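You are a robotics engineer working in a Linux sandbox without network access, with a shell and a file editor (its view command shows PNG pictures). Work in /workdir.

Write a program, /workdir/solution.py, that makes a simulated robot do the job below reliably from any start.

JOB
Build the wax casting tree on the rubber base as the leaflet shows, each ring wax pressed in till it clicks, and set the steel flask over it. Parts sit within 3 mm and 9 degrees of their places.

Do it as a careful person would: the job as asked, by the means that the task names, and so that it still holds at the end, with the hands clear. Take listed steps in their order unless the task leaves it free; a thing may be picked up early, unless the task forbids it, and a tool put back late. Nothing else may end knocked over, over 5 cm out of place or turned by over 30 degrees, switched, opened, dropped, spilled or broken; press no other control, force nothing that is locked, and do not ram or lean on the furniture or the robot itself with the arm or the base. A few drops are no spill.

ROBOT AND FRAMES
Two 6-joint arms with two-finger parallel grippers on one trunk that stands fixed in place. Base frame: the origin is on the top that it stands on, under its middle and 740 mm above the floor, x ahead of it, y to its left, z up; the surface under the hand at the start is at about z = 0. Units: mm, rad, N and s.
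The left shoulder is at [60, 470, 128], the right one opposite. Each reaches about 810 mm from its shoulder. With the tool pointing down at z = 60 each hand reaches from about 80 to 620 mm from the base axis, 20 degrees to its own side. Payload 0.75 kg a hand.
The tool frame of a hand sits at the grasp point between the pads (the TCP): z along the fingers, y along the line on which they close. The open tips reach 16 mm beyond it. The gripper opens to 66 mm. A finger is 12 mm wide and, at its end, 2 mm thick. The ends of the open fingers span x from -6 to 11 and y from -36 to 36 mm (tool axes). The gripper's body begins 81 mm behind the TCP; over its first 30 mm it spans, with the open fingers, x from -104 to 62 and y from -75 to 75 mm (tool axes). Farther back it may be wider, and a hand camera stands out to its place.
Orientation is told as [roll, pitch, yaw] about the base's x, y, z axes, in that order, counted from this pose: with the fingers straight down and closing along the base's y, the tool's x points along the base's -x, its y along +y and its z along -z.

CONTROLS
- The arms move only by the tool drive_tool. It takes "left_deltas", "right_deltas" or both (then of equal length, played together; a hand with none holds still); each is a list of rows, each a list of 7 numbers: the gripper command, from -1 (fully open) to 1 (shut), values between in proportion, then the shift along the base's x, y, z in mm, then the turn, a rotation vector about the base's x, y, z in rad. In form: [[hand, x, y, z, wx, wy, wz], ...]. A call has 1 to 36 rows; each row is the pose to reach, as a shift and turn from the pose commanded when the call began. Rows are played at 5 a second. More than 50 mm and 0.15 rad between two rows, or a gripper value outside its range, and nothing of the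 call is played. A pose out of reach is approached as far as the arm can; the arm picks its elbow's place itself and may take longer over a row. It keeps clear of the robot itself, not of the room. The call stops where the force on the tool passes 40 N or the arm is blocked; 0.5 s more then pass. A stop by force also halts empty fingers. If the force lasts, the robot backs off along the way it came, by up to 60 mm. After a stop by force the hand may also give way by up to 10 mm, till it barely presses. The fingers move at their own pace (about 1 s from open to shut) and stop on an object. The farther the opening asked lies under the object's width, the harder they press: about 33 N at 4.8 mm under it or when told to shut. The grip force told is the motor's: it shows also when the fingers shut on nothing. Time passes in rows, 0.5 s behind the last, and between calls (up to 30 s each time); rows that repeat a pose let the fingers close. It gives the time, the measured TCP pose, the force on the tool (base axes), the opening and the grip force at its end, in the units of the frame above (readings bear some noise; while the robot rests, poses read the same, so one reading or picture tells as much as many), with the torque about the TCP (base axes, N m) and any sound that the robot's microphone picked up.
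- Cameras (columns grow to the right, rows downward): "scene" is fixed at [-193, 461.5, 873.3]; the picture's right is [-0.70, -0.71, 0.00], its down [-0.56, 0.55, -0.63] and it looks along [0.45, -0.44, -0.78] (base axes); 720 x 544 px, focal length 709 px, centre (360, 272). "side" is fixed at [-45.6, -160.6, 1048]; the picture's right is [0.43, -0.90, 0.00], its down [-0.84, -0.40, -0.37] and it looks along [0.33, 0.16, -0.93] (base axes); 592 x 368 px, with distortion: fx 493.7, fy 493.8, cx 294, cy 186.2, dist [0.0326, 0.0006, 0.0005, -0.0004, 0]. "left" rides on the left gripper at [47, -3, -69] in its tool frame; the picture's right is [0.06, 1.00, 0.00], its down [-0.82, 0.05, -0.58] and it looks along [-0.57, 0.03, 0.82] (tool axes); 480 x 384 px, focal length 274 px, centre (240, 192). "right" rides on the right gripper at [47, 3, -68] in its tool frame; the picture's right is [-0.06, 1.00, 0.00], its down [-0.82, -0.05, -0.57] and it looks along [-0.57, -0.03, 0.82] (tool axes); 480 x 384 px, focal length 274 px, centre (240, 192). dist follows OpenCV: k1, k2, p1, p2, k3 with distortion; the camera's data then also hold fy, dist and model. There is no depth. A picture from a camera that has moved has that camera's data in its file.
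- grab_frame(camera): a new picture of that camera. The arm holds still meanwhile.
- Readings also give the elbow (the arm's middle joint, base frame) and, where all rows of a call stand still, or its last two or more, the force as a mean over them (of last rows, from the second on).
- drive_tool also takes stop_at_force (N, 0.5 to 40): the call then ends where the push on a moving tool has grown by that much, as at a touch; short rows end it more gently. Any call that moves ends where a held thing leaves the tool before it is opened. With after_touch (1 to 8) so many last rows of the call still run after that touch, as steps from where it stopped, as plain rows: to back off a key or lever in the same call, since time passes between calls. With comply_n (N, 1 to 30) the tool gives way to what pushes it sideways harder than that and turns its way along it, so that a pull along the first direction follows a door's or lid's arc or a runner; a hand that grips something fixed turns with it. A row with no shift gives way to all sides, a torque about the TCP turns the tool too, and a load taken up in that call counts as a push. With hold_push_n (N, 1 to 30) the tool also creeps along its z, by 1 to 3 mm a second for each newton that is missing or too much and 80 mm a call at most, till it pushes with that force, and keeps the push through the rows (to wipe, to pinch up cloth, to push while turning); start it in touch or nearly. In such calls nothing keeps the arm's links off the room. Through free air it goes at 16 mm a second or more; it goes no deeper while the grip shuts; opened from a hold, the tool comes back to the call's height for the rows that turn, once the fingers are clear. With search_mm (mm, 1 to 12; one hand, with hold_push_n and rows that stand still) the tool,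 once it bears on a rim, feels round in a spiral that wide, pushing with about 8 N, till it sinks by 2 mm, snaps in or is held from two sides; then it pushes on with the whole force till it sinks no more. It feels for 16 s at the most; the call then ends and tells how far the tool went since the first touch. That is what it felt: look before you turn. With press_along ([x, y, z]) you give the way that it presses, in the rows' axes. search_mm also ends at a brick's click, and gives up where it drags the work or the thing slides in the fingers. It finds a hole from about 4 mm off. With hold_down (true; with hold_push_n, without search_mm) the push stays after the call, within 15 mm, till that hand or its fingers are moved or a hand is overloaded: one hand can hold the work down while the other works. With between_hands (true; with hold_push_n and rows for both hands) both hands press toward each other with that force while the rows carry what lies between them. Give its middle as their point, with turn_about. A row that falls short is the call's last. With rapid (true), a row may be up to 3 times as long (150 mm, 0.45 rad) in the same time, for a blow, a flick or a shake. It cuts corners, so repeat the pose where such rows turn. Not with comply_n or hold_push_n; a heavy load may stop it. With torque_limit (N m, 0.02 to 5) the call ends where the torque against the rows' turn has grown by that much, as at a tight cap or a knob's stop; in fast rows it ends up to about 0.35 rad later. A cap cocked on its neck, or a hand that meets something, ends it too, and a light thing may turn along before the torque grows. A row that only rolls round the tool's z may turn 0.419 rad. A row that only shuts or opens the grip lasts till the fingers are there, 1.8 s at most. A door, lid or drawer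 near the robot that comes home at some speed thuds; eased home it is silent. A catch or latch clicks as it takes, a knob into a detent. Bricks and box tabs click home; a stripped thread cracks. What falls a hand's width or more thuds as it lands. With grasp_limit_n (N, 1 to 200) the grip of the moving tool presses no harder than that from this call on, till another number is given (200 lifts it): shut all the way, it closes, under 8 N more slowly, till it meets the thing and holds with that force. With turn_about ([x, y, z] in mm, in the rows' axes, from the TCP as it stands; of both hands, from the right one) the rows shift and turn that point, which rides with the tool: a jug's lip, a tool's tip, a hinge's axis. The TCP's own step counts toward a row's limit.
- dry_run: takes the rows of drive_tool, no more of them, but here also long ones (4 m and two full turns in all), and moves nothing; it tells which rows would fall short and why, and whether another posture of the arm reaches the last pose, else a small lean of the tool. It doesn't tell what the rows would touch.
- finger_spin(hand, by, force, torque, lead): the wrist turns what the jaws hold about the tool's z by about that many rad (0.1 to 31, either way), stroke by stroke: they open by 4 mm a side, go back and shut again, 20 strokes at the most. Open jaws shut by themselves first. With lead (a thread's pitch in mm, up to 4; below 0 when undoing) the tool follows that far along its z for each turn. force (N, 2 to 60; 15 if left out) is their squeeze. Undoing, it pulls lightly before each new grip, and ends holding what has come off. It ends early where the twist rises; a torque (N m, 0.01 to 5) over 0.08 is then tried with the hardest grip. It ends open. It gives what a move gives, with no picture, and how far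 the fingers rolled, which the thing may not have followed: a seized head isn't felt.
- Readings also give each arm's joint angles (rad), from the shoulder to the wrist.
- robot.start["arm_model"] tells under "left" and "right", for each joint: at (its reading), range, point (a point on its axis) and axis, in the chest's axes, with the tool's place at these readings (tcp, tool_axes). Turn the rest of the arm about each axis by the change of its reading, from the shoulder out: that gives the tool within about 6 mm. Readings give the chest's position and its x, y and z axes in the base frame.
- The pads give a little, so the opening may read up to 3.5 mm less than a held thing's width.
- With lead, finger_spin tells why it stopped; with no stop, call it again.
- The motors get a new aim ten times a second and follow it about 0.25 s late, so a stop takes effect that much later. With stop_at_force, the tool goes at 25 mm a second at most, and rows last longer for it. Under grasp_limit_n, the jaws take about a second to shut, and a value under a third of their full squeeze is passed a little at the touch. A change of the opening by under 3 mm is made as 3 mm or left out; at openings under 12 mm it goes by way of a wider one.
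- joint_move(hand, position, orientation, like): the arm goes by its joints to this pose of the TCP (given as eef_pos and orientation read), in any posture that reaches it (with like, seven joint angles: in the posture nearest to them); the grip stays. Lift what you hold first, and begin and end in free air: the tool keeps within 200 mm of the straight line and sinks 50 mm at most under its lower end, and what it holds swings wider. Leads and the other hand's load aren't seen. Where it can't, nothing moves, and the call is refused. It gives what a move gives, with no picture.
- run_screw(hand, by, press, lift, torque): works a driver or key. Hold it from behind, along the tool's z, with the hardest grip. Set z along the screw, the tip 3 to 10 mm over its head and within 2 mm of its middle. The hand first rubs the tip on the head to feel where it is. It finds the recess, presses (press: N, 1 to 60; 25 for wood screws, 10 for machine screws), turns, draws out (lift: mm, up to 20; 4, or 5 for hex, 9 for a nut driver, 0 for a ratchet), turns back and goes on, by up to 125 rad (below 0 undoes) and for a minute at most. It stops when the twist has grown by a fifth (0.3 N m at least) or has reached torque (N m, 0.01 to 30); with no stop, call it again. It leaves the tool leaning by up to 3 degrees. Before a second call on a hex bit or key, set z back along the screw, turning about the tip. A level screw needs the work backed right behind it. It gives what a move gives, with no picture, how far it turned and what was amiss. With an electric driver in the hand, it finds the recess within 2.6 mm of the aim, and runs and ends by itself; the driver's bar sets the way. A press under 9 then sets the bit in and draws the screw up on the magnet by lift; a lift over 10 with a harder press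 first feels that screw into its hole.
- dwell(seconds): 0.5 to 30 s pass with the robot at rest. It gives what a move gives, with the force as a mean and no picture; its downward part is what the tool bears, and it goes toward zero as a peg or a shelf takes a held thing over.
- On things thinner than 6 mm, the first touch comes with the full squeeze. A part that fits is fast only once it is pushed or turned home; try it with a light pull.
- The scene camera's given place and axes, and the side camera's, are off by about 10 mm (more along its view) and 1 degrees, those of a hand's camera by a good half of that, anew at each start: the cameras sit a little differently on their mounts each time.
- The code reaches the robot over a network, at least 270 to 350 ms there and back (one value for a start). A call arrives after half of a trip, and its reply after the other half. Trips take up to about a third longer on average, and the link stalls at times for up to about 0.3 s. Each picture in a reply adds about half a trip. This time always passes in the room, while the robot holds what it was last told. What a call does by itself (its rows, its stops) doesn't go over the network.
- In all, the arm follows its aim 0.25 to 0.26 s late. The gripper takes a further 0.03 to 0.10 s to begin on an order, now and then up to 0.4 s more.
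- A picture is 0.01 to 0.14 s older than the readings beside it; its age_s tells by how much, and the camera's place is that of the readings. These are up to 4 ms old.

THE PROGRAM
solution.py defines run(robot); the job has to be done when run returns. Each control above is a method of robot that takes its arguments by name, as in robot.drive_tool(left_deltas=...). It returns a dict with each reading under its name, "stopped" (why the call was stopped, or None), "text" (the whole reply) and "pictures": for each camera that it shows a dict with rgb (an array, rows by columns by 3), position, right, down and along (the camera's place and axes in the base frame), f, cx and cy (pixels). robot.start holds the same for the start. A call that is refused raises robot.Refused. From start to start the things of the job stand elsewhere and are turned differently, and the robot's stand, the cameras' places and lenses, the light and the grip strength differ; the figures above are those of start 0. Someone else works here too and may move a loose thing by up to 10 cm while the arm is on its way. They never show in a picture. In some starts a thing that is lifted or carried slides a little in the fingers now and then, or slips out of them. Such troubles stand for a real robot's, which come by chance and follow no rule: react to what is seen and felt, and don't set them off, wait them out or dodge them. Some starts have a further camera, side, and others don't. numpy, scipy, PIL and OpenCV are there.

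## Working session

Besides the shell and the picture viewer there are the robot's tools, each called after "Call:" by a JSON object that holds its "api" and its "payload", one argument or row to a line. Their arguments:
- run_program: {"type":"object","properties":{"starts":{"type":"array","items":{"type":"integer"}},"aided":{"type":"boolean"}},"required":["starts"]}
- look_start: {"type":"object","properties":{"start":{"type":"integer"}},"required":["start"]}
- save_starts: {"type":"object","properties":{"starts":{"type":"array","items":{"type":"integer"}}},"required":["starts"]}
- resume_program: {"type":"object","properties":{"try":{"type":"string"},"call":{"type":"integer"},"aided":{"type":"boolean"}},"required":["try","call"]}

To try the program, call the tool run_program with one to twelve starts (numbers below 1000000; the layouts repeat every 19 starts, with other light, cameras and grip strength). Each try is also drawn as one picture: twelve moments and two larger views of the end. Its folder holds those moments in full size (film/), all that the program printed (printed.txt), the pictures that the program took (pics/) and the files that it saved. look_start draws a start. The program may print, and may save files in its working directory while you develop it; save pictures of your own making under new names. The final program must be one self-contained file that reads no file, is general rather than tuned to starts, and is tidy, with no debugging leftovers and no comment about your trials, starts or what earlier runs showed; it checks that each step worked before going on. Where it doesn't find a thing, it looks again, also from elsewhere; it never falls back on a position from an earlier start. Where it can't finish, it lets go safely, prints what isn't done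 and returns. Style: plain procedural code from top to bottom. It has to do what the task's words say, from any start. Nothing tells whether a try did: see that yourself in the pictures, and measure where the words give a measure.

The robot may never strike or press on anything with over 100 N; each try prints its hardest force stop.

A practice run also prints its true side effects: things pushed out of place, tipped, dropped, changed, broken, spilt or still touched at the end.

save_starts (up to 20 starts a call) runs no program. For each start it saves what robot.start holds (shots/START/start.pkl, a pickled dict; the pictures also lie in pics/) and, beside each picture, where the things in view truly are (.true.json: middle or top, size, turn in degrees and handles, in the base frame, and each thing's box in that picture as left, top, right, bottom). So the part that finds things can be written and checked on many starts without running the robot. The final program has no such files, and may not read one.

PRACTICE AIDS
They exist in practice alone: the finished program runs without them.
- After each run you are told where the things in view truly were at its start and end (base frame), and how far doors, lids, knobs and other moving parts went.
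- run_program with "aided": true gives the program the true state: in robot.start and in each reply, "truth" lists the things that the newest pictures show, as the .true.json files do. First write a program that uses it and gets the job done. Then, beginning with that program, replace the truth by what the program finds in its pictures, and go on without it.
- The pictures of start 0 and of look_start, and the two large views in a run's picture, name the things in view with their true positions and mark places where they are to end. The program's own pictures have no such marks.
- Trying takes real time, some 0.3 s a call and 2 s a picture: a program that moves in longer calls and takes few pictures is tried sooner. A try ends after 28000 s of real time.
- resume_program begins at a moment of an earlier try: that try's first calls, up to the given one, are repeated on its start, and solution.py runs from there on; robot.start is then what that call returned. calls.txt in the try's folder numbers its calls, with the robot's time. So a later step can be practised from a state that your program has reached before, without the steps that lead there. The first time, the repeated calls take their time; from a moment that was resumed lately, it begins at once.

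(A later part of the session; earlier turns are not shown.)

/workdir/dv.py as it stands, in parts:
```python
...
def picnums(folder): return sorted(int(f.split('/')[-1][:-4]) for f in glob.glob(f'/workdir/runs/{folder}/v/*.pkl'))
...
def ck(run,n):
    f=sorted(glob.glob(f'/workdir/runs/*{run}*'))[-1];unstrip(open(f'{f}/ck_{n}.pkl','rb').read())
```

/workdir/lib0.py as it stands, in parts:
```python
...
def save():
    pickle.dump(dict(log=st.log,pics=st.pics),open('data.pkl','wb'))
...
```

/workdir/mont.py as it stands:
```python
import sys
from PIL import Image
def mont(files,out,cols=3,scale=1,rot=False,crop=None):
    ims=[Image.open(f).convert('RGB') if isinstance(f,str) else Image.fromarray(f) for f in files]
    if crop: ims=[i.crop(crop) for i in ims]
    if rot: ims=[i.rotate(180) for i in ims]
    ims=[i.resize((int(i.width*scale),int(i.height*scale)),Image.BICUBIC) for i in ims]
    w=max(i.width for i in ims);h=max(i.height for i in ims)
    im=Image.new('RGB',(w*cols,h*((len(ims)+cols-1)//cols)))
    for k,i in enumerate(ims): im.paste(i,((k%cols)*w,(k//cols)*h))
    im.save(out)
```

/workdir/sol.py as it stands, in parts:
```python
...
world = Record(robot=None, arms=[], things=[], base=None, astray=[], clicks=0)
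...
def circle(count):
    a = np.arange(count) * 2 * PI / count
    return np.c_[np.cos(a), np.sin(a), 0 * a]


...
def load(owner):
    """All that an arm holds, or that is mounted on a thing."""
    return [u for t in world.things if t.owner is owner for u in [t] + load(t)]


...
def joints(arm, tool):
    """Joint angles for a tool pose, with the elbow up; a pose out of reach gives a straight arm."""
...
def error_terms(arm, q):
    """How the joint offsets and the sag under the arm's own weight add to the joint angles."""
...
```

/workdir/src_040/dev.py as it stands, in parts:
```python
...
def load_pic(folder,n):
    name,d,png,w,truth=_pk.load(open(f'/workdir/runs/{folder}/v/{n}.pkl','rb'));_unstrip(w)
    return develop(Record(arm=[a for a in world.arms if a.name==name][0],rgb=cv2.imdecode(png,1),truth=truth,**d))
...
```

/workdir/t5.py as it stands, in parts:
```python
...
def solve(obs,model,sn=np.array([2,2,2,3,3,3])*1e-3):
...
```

View /workdir/pics/m.png

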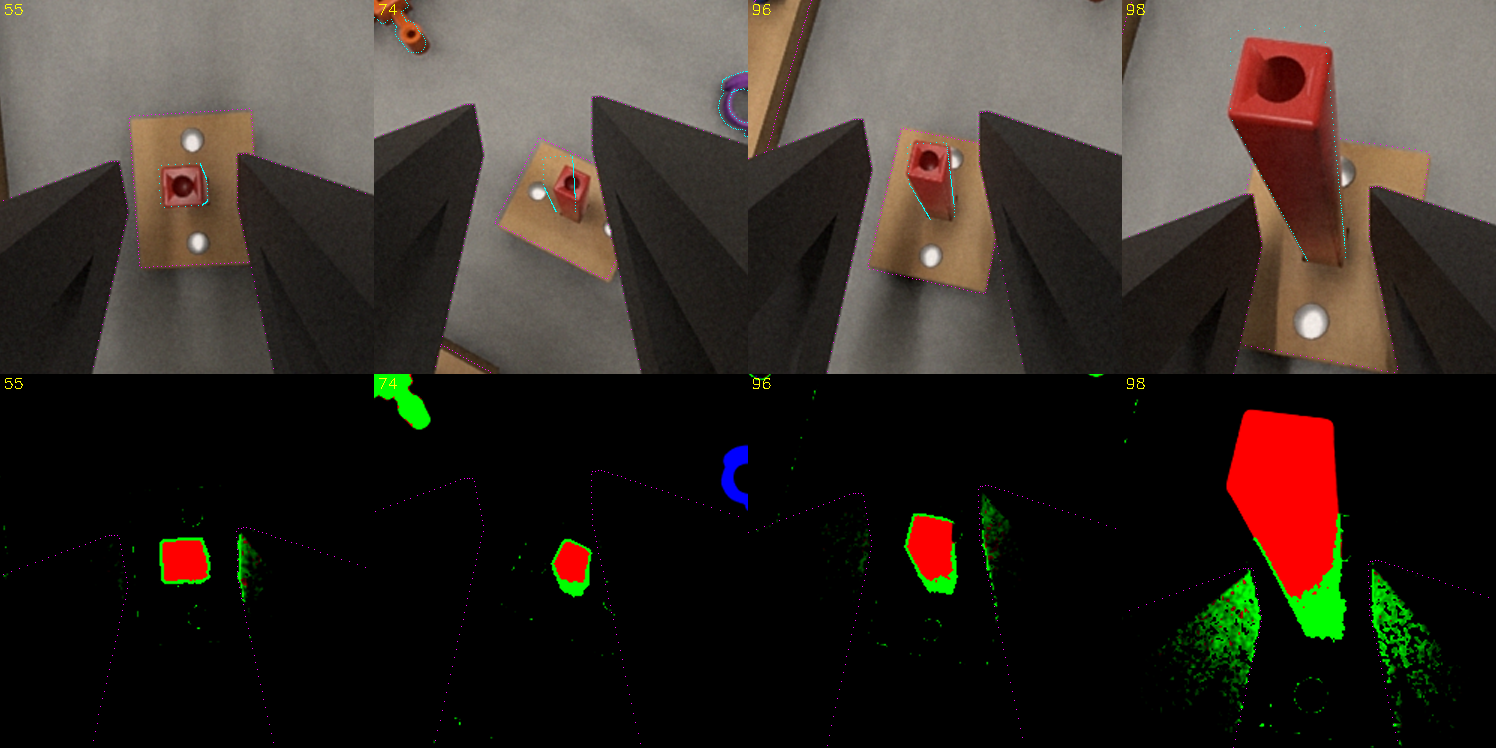

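```bash
cd /workdir && sed -n '/^#94 /,/^#106 /p' runs/040_start33/replies.txt | cut -c1-200; sed -n '/^#20[2-9] /,/^#214 /p' runs/040_start33/replies.txt | cut -c1-130; cat > t22.py <<'E'
from dv import *
pic=load_pic('040_start33',98);a=pic.arm
print(joints(a,a.read),a.errors,a.lag,a.T[:3,3])
ck('040_start33',104);a=world.arms[1];print(joints(a,a.read),a.lag)
E
./py t22.py; cat src/p4.py | sed -n 1,234p
```

```text
#94 t228.4 drive {'right_deltas': 7} [361.3, 102.3, 90.9] F[-4.1, -5.9, 1.3] o19.4 g0.0 
#95 t229.8 drive {'right_deltas': 3} [362.4, 103.8, 94.7] F[1.9, 2.6, 1.5] o19.4 g0.1 
#97 t233.4 drive {'right_deltas': 11} [360.2, 103.6, 45.8] F[0.6, 1.2, 3.3] o19.4 g0.1 
#99 t235.6 drive {'right_deltas': 4} [359.2, 103.0, 31.1] F[12.2, 15.1, -4.9] o19.4 g0.0 
#100 t237.2 drive {'right_deltas': 4} [358.9, 101.4, 31.1] F[11.4, 15.2, -4.2] o19.6 g0.4 
#101 t238.8 drive {'right_deltas': 4} [359.7, 102.1, 32.0] F[0.2, 0.7, -4.8] o19.4 g0.1 
#102 t240.3 drive {'right_deltas': 2, 'grasp_limit_n': 200} [359.9, 102.1, 32.8] F[2.7, 3.2, -0.6] o6.7 g33.1 
#103 t242.7 drive {'right_deltas': 8} [359.1, 99.4, 35.8] F[7.4, 14.2, -18.9] o7.1 g33.2 
#105 t244.9 drive {'right_deltas': 18} [358.2, 93.8, 54.2] F[2.2, 3.1, 2.0] o0.0 g25.5 {'stopped': 'stopped in row 4 (right hand): the held thing left the tool; the commanded pose is now the measured 
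#106 t246.3 drive {'right_deltas': 2} [358.5, 93.3, 53.4] F[2.0, 2.3, 1.5] o12.0 g0.1 
#203 t540.1 drive {'right_deltas': 8} [357.9, 101.4, 94.0] F[0.8, -0.6, 3.6] o20.2 g0.0 
#204 t541.5 drive {'right_deltas': 3} [357.7, 100.7, 91.1] F[-4.9, -7.0, 0.8] o20.2 g0.0 
#205 t542.9 drive {'right_deltas': 3} [359.4, 102.2, 91.6] F[-9.6, -12.7, -0.1] o20.2 g0.2 
#207 t546.3 drive {'right_deltas': 10} [359.0, 102.2, 41.3] F[-4.2, -4.5, 3.1] o20.2 g0.1 
#208 t547.8 drive {'right_deltas': 3} [357.4, 103.7, 42.4] F[8.6, 10.8, -3.1] o20.2 g0.0 
#209 t549.2 drive {'right_deltas': 3} [357.7, 103.8, 42.8] F[6.0, 8.4, -3.9] o20.2 g0.1 
#211 t551.2 drive {'right_deltas': 3} [360.1, 102.7, 39.2] F[-8.9, -11.4, 1.6] o20.2 g0.1 
#212 t552.6 drive {'right_deltas': 3} [358.8, 103.1, 39.7] F[5.4, 6.4, -1.8] o20.2 g0.0 
#213 t554.1 drive {'right_deltas': 2, 'grasp_limit_n': 200} [358.7, 103.5, 39.3] F[10.4, 12.4, -0.3] o6.8 g33.2 
#214 t556.5 drive {'right_deltas': 8} [358.9, 101.9, 62.4] F[3.2, 4.0, -6.7] o7.0 g32.6 
[0.92 0.88 0.97 0.75 0.94 1.8 ] [-0.01  0.    0.    0.03 -0.04  0.08 -0.    0.   -0.    0.    0.12  0.26  0.3  -0.   -0.    0.  ] [[ 0.    0.03  0.01  0.    0.   -0.  ]
 [-0.    0.01  0.   -0.   -0.   -0.  ]] [369.09 119.83  42.25]
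[0.93 0.85 1.03 0.7  0.87 1.91] [[ 0.    0.03  0.01  0.    0.   -0.  ]
 [-0.    0.01  0.   -0.   -0.   -0.  ]]
# ---------------------------------------------------------------- survey

# Views of the table: bearing from the shoulder toward the table's middle, distance from
# the shoulder, height, and the hand's swivel, backward lean and sideways lean.
VIEWS = [(.2, 350, 250, 0, .15, 0), (.6, 400, 240, -.6, .3, -.15), (1., 430, 225, 0, .15, 0),
         (1.15, 440, 200, -1.2, .35, -.2), (1.3, 390, 230, .5, .3, .1), (1.75, 250, 240, 0, .45, 0),
         (1.2, 260, 240, -.5, .3, .25), (.8, 330, 200, 1., .4, .2), (.6, 230, 240, 0, .3, 0),
         (.1, 240, 240, .4, .5, -.2)]
PARKED = (.05, 280, 240, 0, 0, 0)
WANTED = {('base', 'black'): 1, ('flask', 'steel'): 1, ('rod', 'red'): 1, ('spacer', 'red'): 1,
          ('runner', 'orange'): 1, ('runner', 'yellow'): 1,
          ('blue', 'blue'): 4, ('green', 'green'): 4, ('purple', 'purple'): 1}


def view_pose(arm, bearing, distance, height, swivel, back, sideways):
    way = -arm.side
    return (on_table(*arm.shoulder[:2], way * bearing) @ shift(distance, 0, height) @ turn(z=way * swivel)
            @ turn(way * sideways, back) @ DOWN)


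def fit_fingers(pic, camera):
    """How well the fingers' outline fits, and the camera's pose on the hand that follows from it."""
    bare = Record(**{**vars(pic), 'opening': 1e3, 'T': pic.hand @ camera})
    pair = [new_thing(kind, 'black', T) for kind, (_, T, _) in zip(('finger', 'thumb'), fingers(pic))]
    result = fit(bare, pair, trust([8, 8, 8, .01, .01, .01]), 50, (25, 18, 12, 8, 5, 3, 2))
    return result.score, inv(result.T @ shift(y=-pic.opening / 2)) @ bare.T


def calibrate_camera(arm, pics):
    """Finds the camera's colour cast and its true place on the hand."""
    arm.cast = np.median([colour_cast(pic.rgb[:len(pic.rgb) // 2]) for pic in pics], 0)
    rough = [fit_fingers(develop(pic), arm.camera @ shift(z=depth))
             for pic, depth in zip(pics, np.linspace(-22, 22, len(pics)))]
    start = pose(arm.camera[:3, :3], max(rough, key=lambda r: r[0])[1][:3, 3])
    fine = sorted((fit_fingers(pic, start) for pic in pics), key=lambda r: -r[0])
    arm.camera = nudge(start, np.median([diff(camera, start) for _, camera in fine[:7]], 0))
    for pic in pics:
        locate_camera(pic)


def sightings(pics, slack):
    seen = []
    for pic in pics:
        for colour in KINDS:
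            for thing in detect(pic, colour, slack):
                thing.pic, thing.in_camera = pic, inv(pic.T) @ thing.T
                seen.append(thing)
    return seen


def group_sightings(seen, gate):
    """Lists of the sightings that show one and the same thing, the clearest first."""
    groups = []
    for thing in sorted(seen, key=lambda t: -t.merit):
        near = [(apart(g[0].T, thing.T), k) for k, g in enumerate(groups)
                if (g[0].kind, g[0].colour, g[0].rest) == (thing.kind, thing.colour, thing.rest)
                and not any(t.pic is thing.pic for t in g)]
        if near and min(near)[0] < gate:
            groups[min(near)[1]].append(thing)
        else:
            groups.append([thing])
    return sorted(groups, key=lambda g: -sum(t.merit - .6 for t in g))


def calibrate_arms(pics, groups):
    """Adjusts both arms' errors till all views agree on where things rest on the table."""
    sigma = np.r_[np.tile([.03] * 6 + [.004] * 4 + [1.2] * 3 + [.005] * 3, 2), [.002] * 6 * len(pics),
                  [100.] * 2 * len(groups)]
    spots = [np.mean([t.T[:2, 3] for t in g], 0) for g in groups]
    x = np.r_[world.arms[0].errors, world.arms[1].errors, np.zeros(len(sigma) - 32)]
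    for softness in (1e5, 1e4, 1e3, 100, 20, 10, 10):
        A, b = np.diag(sigma ** -2), -x / sigma ** 2
        for g, group in enumerate(groups):
            for thing in group:
                arm, lie = thing.pic.arm, RESTS[thing.kind][thing.rest][0]
                own = 16 * (arm is world.arms[1]) + np.arange(16)
                play = 32 + 6 * [p is thing.pic for p in pics].index(True) + np.arange(6)
                spot = 32 + 6 * len(pics) + 2 * g + np.arange(2)
                q = joints(arm, thing.pic.read)
                terms = error_terms(arm, q)
                hand = chain(arm, q + terms @ x[own[:10]] + x[play])[2] @ nudge(TIPS, x[own[10:]])
                T, R = hand @ arm.camera @ thing.in_camera, hand[:3, :3]
                miss = np.r_[T[:2, 3] - spots[g] - x[spot], T[2, 3] - lie[2, 3],
                             np.cross(UP, T[:3, :3] @ lie[2, :3])[:2]]
                by_joints = jacobian(arm, q, T[:3, 3])
                by_hand = np.block([[R, np.cross(R.T, T[:3, 3] - hand[:3, 3]).T], [0 * R, R]])
                J = np.c_[by_joints @ terms, by_hand, by_joints, -np.eye(6, 2)][:5]
                sight = np.r_[T[:3, 3] - thing.pic.T[:3, 3], 0, 0] * .2 / thing.shape.radius
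                spread = np.linalg.inv(thing.fit.info + trust([30, 30, 30, .3, .3, .3]))[:5, :5]
                W = np.linalg.inv(4 * spread + np.outer(sight, sight) + np.diag([.05, .05, .05, 1e-5, 1e-5]))
                W /= 1 + miss @ W @ miss / softness
                index = np.r_[own, play, spot]
                A[np.ix_(index, index)] += J.T @ W @ J
                b[index] -= J.T @ W @ miss
        x += np.linalg.solve(A, b)
    world.arms[0].errors, world.arms[1].errors = x[:16], x[16:32]
    for pic in pics:
        locate_camera(pic)


def settled(thing):
    """A thing's pose set flat on the table, the way that it rests."""
    lie = RESTS[thing.kind][thing.rest][0] if thing.rest else shift()
    spot = thing.T @ inv(lie)
    return on_table(*spot[:2, 3], yaw_of(spot)) @ lie


def holder_of(thing):
    """The rack or block in which a thing stands, if any."""
    for t in world.things:
        if thing.rest == 'racked' and t.colour == 'wood':
            if (abs(apply(inv(t.T), thing.T[:3, 3])) < t.shape.cloud.max(0))[:2].all():
                return t


def sweep(pics, points, tangents, spots):
    """For each spot (x, y), how well an outline set down there lies on edges in all pictures."""
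    total, count = np.zeros(len(spots)), np.zeros(len(spots))
    points = (points + np.c_[spots, np.zeros(len(spots))][:, None]).astype(np.float32)
    for pic in pics:
        shade = np.log(cv2.GaussianBlur(pic.luma, (0, 0), 1.2) + 20)
        slope = np.dstack([cv2.Sobel(shade, cv2.CV_32F, 1, 0), cv2.Sobel(shade, cv2.CV_32F, 0, 1)])
        doubled = (slope[..., 0] + 1j * slope[..., 1]) ** 2
        doubled = cv2.GaussianBlur((doubled / (abs(doubled) + .02)).view(np.float32).reshape(slope.shape), (0, 0), 1.5)
        clear = cv2.erode((render(pic, fingers(pic)) == 0).astype(np.uint8), np.ones((13, 13)))
        pixels = project(pic, points)
        way = project(pic, points + tangents) - pixels
        angle = 2 * np.arctan2(way[..., 1], way[..., 0])
        edge = sample(doubled, pixels)
        shown = in_view(pic, pixels) & (sample(clear, pixels, cv2.INTER_NEAREST) > 0)
        total -= ((edge[..., 0] * np.cos(angle) + edge[..., 1] * np.sin(angle)) * shown).sum(1)
        count += shown.sum(1)
    return total / (count + points.shape[1])


def find_leaflet(pics):
    s = np.linspace(0, 1, 12)[:, None]
    lines = [([0, -210, 0], [0, 210, 0]), ([0, 0, 0], [0, 210, 0]),
             ([0, -210, 0], [100, 0, 198]), ([0, 210, 0], [100, 0, 198])]
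    points = np.concatenate([a + s * np.array(d) for a, d in lines])
    tangents = np.concatenate([np.tile(d / norm(d), (len(s), 1)) for _, d in lines])
    spots, found = grid(330, 600, -200, 200, 5), []
    for yaw in np.arange(-.2, .21, .02):
        merit = sweep(pics, apply(turn(z=yaw), points), apply(turn(z=yaw), tangents), spots)
        found.append((merit.max(), *spots[merit.argmax()], yaw))
    return new_thing('leaflet', None, on_table(*max(found)[1:]))


def find_flask(pics, spots):
    """The flask's rim and the near half of its foot stand out as edges, though its colour does not."""
    points = np.r_[43 * circle(32) + 120 * UP, 45 * circle(16)]
    solid = np.concatenate([apply(t.T, t.shape.cloud) for t in world.things if t.colour is None])
    spots = spots[cKDTree(solid[:, :2]).query(spots)[0] > 35]
    merit = sweep(pics, points, np.cross(UP, np.r_[circle(32), circle(16)]), spots)
    return new_thing('flask', 'steel', on_table(*spots[merit.argmax()]), 'upright') if merit.max() > .2 else None


def find_holders(pics):
    """The wooden racks and the rod's block, from a map of where the pictures show wood."""
    cells = np.dstack([*np.mgrid[0:600:2., -500:500:2.], np.full((300, 500), 16.)])
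    votes, views = np.zeros((2, 300, 500))
    for pic in pics:
        pixels = project(pic, cells)
        shown = in_view(pic, pixels) & (sample(render(pic, fingers(pic)), pixels, cv2.INTER_NEAREST) == 0)
        shown = shown * (1 - sample(pic.masks['blue'] + pic.masks['red'], pixels))
        if any(t.kind == 'flask' for t in world.things):
            flask = [(t.shape, t.T, t.colour) for t in world.things if t.kind == 'flask']
            shown *= sample(render(pic, flask), pixels, cv2.INTER_NEAREST) == 0
        votes, views = votes + shown * sample(pic.masks['wood'], pixels), views + shown
    wood = cv2.morphologyEx((votes > .6 * views + .1).astype(np.uint8), cv2.MORPH_CLOSE, np.ones((15, 15)))
    wood = cv2.morphologyEx(wood, cv2.MORPH_OPEN, np.ones((7, 7)))
    found = []
    for contour in cv2.findContours(wood, cv2.RETR_EXTERNAL, cv2.CHAIN_APPROX_NONE)[0]:
        (x, y), (a, b), angle = cv2.minAreaRect(cells[contour[:, 0, 1], contour[:, 0, 0], :2].astype(np.float32))
        kind = 'rack' if 150 < max(a, b) < 245 else 'block' if 38 < max(a, b) < 70 else None
        if kind and 24 < min(a, b) < 55:
            found.append(new_thing(kind, 'wood', on_table(x, y, np.radians(angle) + (a > b) * PI / 2)))
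    return found


def missing():
    return {key: n - sum((t.kind, t.colour) == key for t in world.things) for key, n in WANTED.items()}


def adopt(groups):
    """Takes the best-seen things into the world, as far as such things are missing."""
    for group in groups:
        thing = group[0]
        if missing()[thing.kind, thing.colour] and not any(
                t.colour == thing.colour and apart(place(t), thing.T) < 14 for t in world.things):
            thing.T[:2, 3] = np.median([t.T[:2, 3] for t in group], 0)
            if holder_of(thing):
                thing.T[:3, :3] = holder_of(thing).T[:3, :3]
            world.things.append(new_thing(thing.kind, thing.colour, settled(thing), thing.rest))


def understand(pics):
    """Calibrates cameras and arms on the first pictures, and maps the table."""
    for arm in world.arms:
        calibrate_camera(arm, [pic for pic in pics if pic.arm is arm])
    seen = sightings(pics, 12)
    for gate, unsure in ((40, ('rod', 'blue')), (14, ('rod',))):
        groups = group_sightings([t for t in seen if t.kind not in unsure], gate)
        calibrate_arms(pics, [g for g in groups if len(g) > 1])
        for thing in seen:
            thing.T = thing.pic.T @ thing.in_camera
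    world.things = [find_leaflet(pics), new_thing('post', None, shift(x=-5))]
    world.things += [new_thing('pedestal', None, shift(*arm.shoulder[:2])) for arm in world.arms]
    world.things += filter(None, [find_flask(pics, grid(-40, 600, -520, 520, 5))])
    world.things += find_holders(pics)
    groups = group_sightings(sightings(pics, 2), 12)
    calibrate_arms(pics, [g for g in groups if len(g) > 1])
    adopt(groups)


def survey():
    """Both hands look the table over from above. What they miss is marked to be searched for."""
    for arm in world.arms:
        pin_aim(arm)
        move(arm, [joints_for(arm, view_pose(arm, *PARKED))])
    pics = []
    for arm in world.arms:
        for view in VIEWS:
            move(arm, [joints_for(arm, view_pose(arm, *view))] * 2)
            pics.append(look(arm))
        move(arm, [joints_for(arm, view_pose(arm, *PARKED))])
    understand(pics)
    middle = np.mean([t.T[:2, 3] for t in world.things], 0)
    world.astray = [new_thing(*key, on_table(*middle)) for key, count in missing().items() for _ in range(count)]
    world.things += world.astray
    world.base = part('base', 'black')
    checkpoint('survey')
```

```bash
cd /workdir && cat plot.py | head -30; cat > t23.py <<'E'
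from dv import *
R=[]
for k,f in enumerate(sorted(glob.glob('runs/039_*')+glob.glob('runs/040_*'))):
    for n in picnums(f[5:]):
        name,d,png,w,truth=pickle.load(open(f'{f}/v/{n}.pkl','rb'));unstrip(w)
        a=[a for a in world.arms if a.name==name][0]
        if not a.aim_known: continue
        q=joints(a,a.read);R.append(np.r_[k,name=='right',n,q-joints(a,a.aim),error_terms(a,q)[:,6:].sum(1),q,a.lag.ravel()])
np.save('/tmp/lag.npy',R);R=np.array(R)
im=np.full((800,1200,3),255,np.uint8)
for i,j in enumerate((1,2,3,4)):
    x,y=R[:,9+j],R[:,3+j];x0,y0=i%2*600,i//2*400
    print(j,x.min(),x.max(),np.polyfit(x,y,1)*1000,np.percentile(y,[1,99])*1000)
    lo,hi=np.percentile(y,[.3,99.7])
    for a,b,k in zip(x,y,R[:,0]):
        cv2.circle(im,(int(x0+20+560*(a-x.min())/np.ptp(x)),int(y0+380-360*np.clip((b-lo)/(hi-lo),0,1))),1,[int(k*53%220),int(k*97%220),int(k*151%220)],-1)
    cv2.putText(im,f'j{j} x {x.min():.1f}..{x.max():.1f} y {lo*1e3:.0f}..{hi*1e3:.0f}',(x0+5,y0+14),0,.5,(0,0,0))
cv2.imwrite('pics/m.png',im)
E
./py t23.py
```

```text
import numpy as np, cv2
COL=[(200,0,0),(0,140,0),(0,0,220),(200,120,0),(160,0,160),(0,150,150),(0,0,0),(120,120,120)]
def plot(series,w=440,h=330,title='',line=True):
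    im=np.full((h,w,3),255,np.uint8)
    X=np.concatenate([np.array(s[0],float) for s in series]);Y=np.concatenate([np.array(s[1],float) for s in series])
    x0,x1,y0,y1=X.min(),X.max()+1e-9,Y.min(),Y.max()+1e-9
    f=lambda x,y:(int(45+(x-x0)/(x1-x0)*(w-55)),int(h-20-(y-y0)/(y1-y0)*(h-40)))
    for t in np.linspace(0,1,5):
        x=x0+t*(x1-x0);y=y0+t*(y1-y0)
        cv2.line(im,f(x,y0),f(x,y1),(225,)*3);cv2.line(im,f(x0,y),f(x1,y),(225,)*3)
        cv2.putText(im,'%.3g'%x,(f(x,y0)[0]-20,h-5),0,.38,(0,0,0));cv2.putText(im,'%.3g'%y,(2,f(x0,y)[1]),0,.38,(0,0,0))
    for k,s in enumerate(series):
        P=[f(x,y) for x,y in zip(s[0],s[1])]
        for a in P: cv2.circle(im,a,2,COL[k%8],-1)
        if line:
            for a,b in zip(P,P[1:]): cv2.line(im,a,b,COL[k%8])
    cv2.putText(im,title,(50,14),0,.45,(0,0,0))
    return im
1 1.1430172597032136 10.3630741795766 [ 2.38 -1.83] [-6.2  44.23]
2 1.7561618165664077 4.234199144343726 [ 4.05 -8.57] [-11.7   31.02]
3 -0.5360770318631244 0.5345022952340193 [13.25 -0.07] [-11.94  11.7 ]
4 -0.5855443041451498 0.5084758127189812 [8.97 0.75] [-15.75  14.96]
```

View /workdir/pics/m.png

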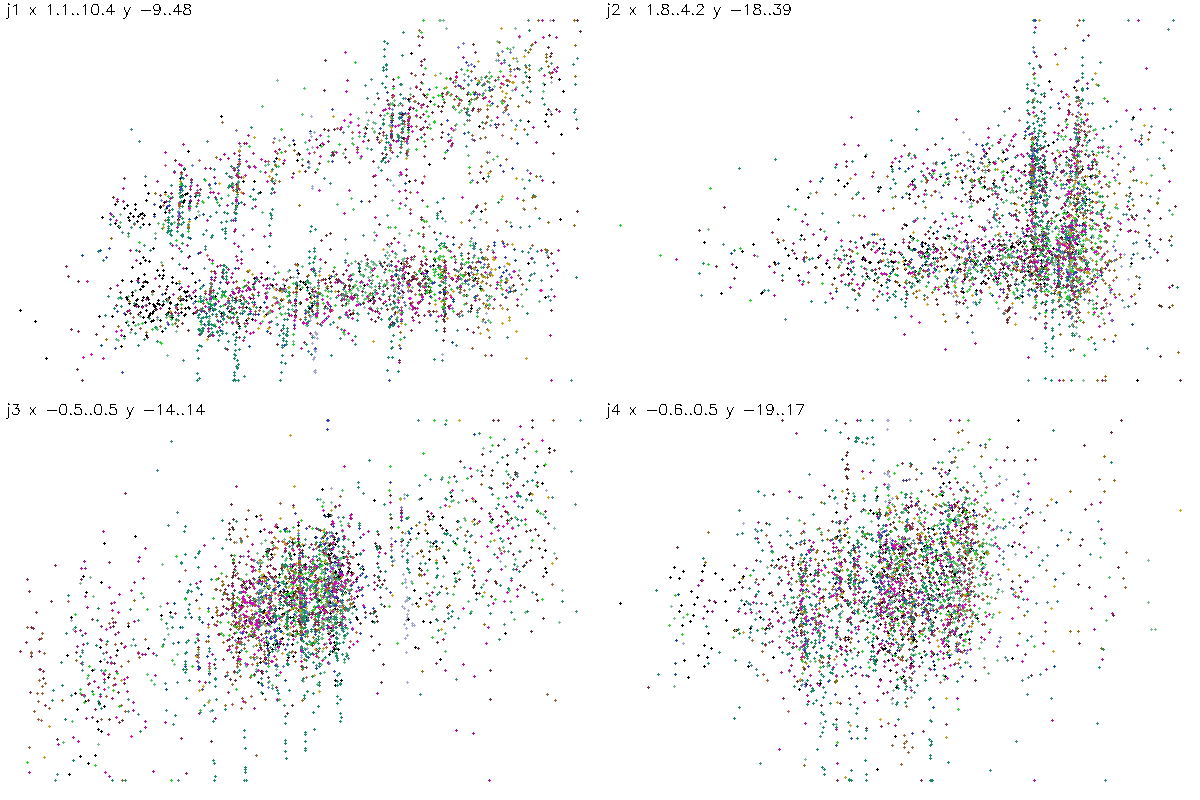

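```bash
cd /workdir && cat > t24.py <<'E'
import numpy as np
np.set_printoptions(precision=1,suppress=True,linewidth=200)
R=np.load('/tmp/lag.npy');R=R[R[:,2]>47]
for j,init in ((0,[[0,3],[0,-3]]),(1,[[3.7,4],[1,-1]]),(2,[[4,0],[0,1]]),(3,[[13,3],[13,-3]]),(4,[[9,4],[9,-3]]),(5,[[0,2],[0,-2]])):
    x,y=R[:,9+j]+1e-6*np.random.randn(len(R))*0,R[:,3+j]*1000;P=np.array(init,float);s=4
    for _ in range(30):
        r=np.array([y-np.polyval(p,x) for p in P]);w=(1+(r/s)**2/4)**-2.5;w/=w.sum(0);ww=w/(1+(r/s)**2/4)
        A=np.c_[x,x*0+1];P=np.array([np.linalg.solve(A.T*k@A+np.diag([1e-3,0]),A.T*k@y) for k in ww]);s=np.sqrt((ww*r**2).sum()/ww.sum())
    print(j,P.tolist(),round(s,1),w.sum(1))
    if j in(1,2):
        for b in (0,1): print('  ',np.array([np.median(r[b][(R[:,0]==k)&(R[:,1]==a)&(w[b]>.7)]) for k in range(18) for a in (0,1) if ((R[:,0]==k)&(R[:,1]==a)&(w[b]>.7)).sum()>8]))
E
./py t24.py; cat ed.py
```

```text
0 [[0.0, 0.6938457949289323], [0.0, -0.9464470263135553]] 2.4 [1499.5 1499.5]
1 [[3.5487369293709015, 5.028588371124344], [1.0831668176405378, -2.3386696032394196]] 3.6 [1105.8 1893.2]
   [ 0.9 -1.7  0.1 -1.3  0.3 -2.3 -1.   2.2 -0.3  1.4 -2.5  1.7  2.8  2.2  0.8  1.6 -0.9  1.5  3.5  0.5  0.2  1.4 -0.3  4.8 -0.5  0.9  0.2  2.2  2.2]
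   [ 1.4  0.3  0.5 -1.4 -0.9  0.4 -0.3 -6.1  0.5 -0.7  0.9 -1.9 -2.6  1.9 -0.3  1.1 -0.7 -0.4  1.4 -0.8  0.4 -3.8 -0.   0.6  2.4  0.1  2.5 -2.2 -0.4 -2.3  2.4  1.6]
2 [[6.244540601892899, -8.991318678162934], [0.9692380122073189, -3.357150521397123]] 4.5 [1226.7 1772.3]
   [ 2.1  2.8  1.4  2.3 -0.5  3.   1.8  1.1  5.7  3.4  4.2 -1.2 -2.1  2.5 -0.9  0.   1.   1.8  1.8  0.2  2.5  0.2 -0.3  1.8  3.3 -1.4]
   [ 0.7  0.5 -1.2 -0.  -0.7  1.2  0.3 -1.8  0.4 -1.6 -0.9 -1.1 -0.1  0.1 -1.1 -1.  -1.1 -0.1 -0.6  1.3 -0.6 -0.9 -2.5 -1.1  1.4 -1.7 -2.7 -1.   1.3 -3.1 -2.1]
3 [[19.579936944866695, 0.3372426512807938], [5.226680997448137, -0.34835491366215493]] 2.6 [1507.4 1491.6]
4 [[10.57779435349804, 4.059309212389496], [6.0430056498707065, -2.1803939632662166]] 3.7 [1512.7 1486.3]
5 [[0.0, 2.130054779575173], [0.0, -2.8307547755403943]] 3.3 [1507.6 1491.4]
def sub(f,a,b):
    f=f if '/' in f or '.' in f else f'/workdir/src/{f}.py'
    s=open(f).read(); assert s.count(a)==1,(f,a,s.count(a)); open(f,'w').write(s.replace(a,b))
def redef(f,name,text):
    import re
    f=f'/workdir/src/{f}.py'; s=open(f).read()
    m=re.search(r'^def '+name+r'\(.*?(?=^\S|\Z)(?<=\n\n\n)',s,re.S|re.M) or re.search(r'^def '+name+r'\(.*\Z',s,re.S|re.M)
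    assert m,name
    open(f,'w').write(s[:m.start()]+(text.strip('\n')+'\n\n\n' if text.strip() else '')+s[m.end():])
```

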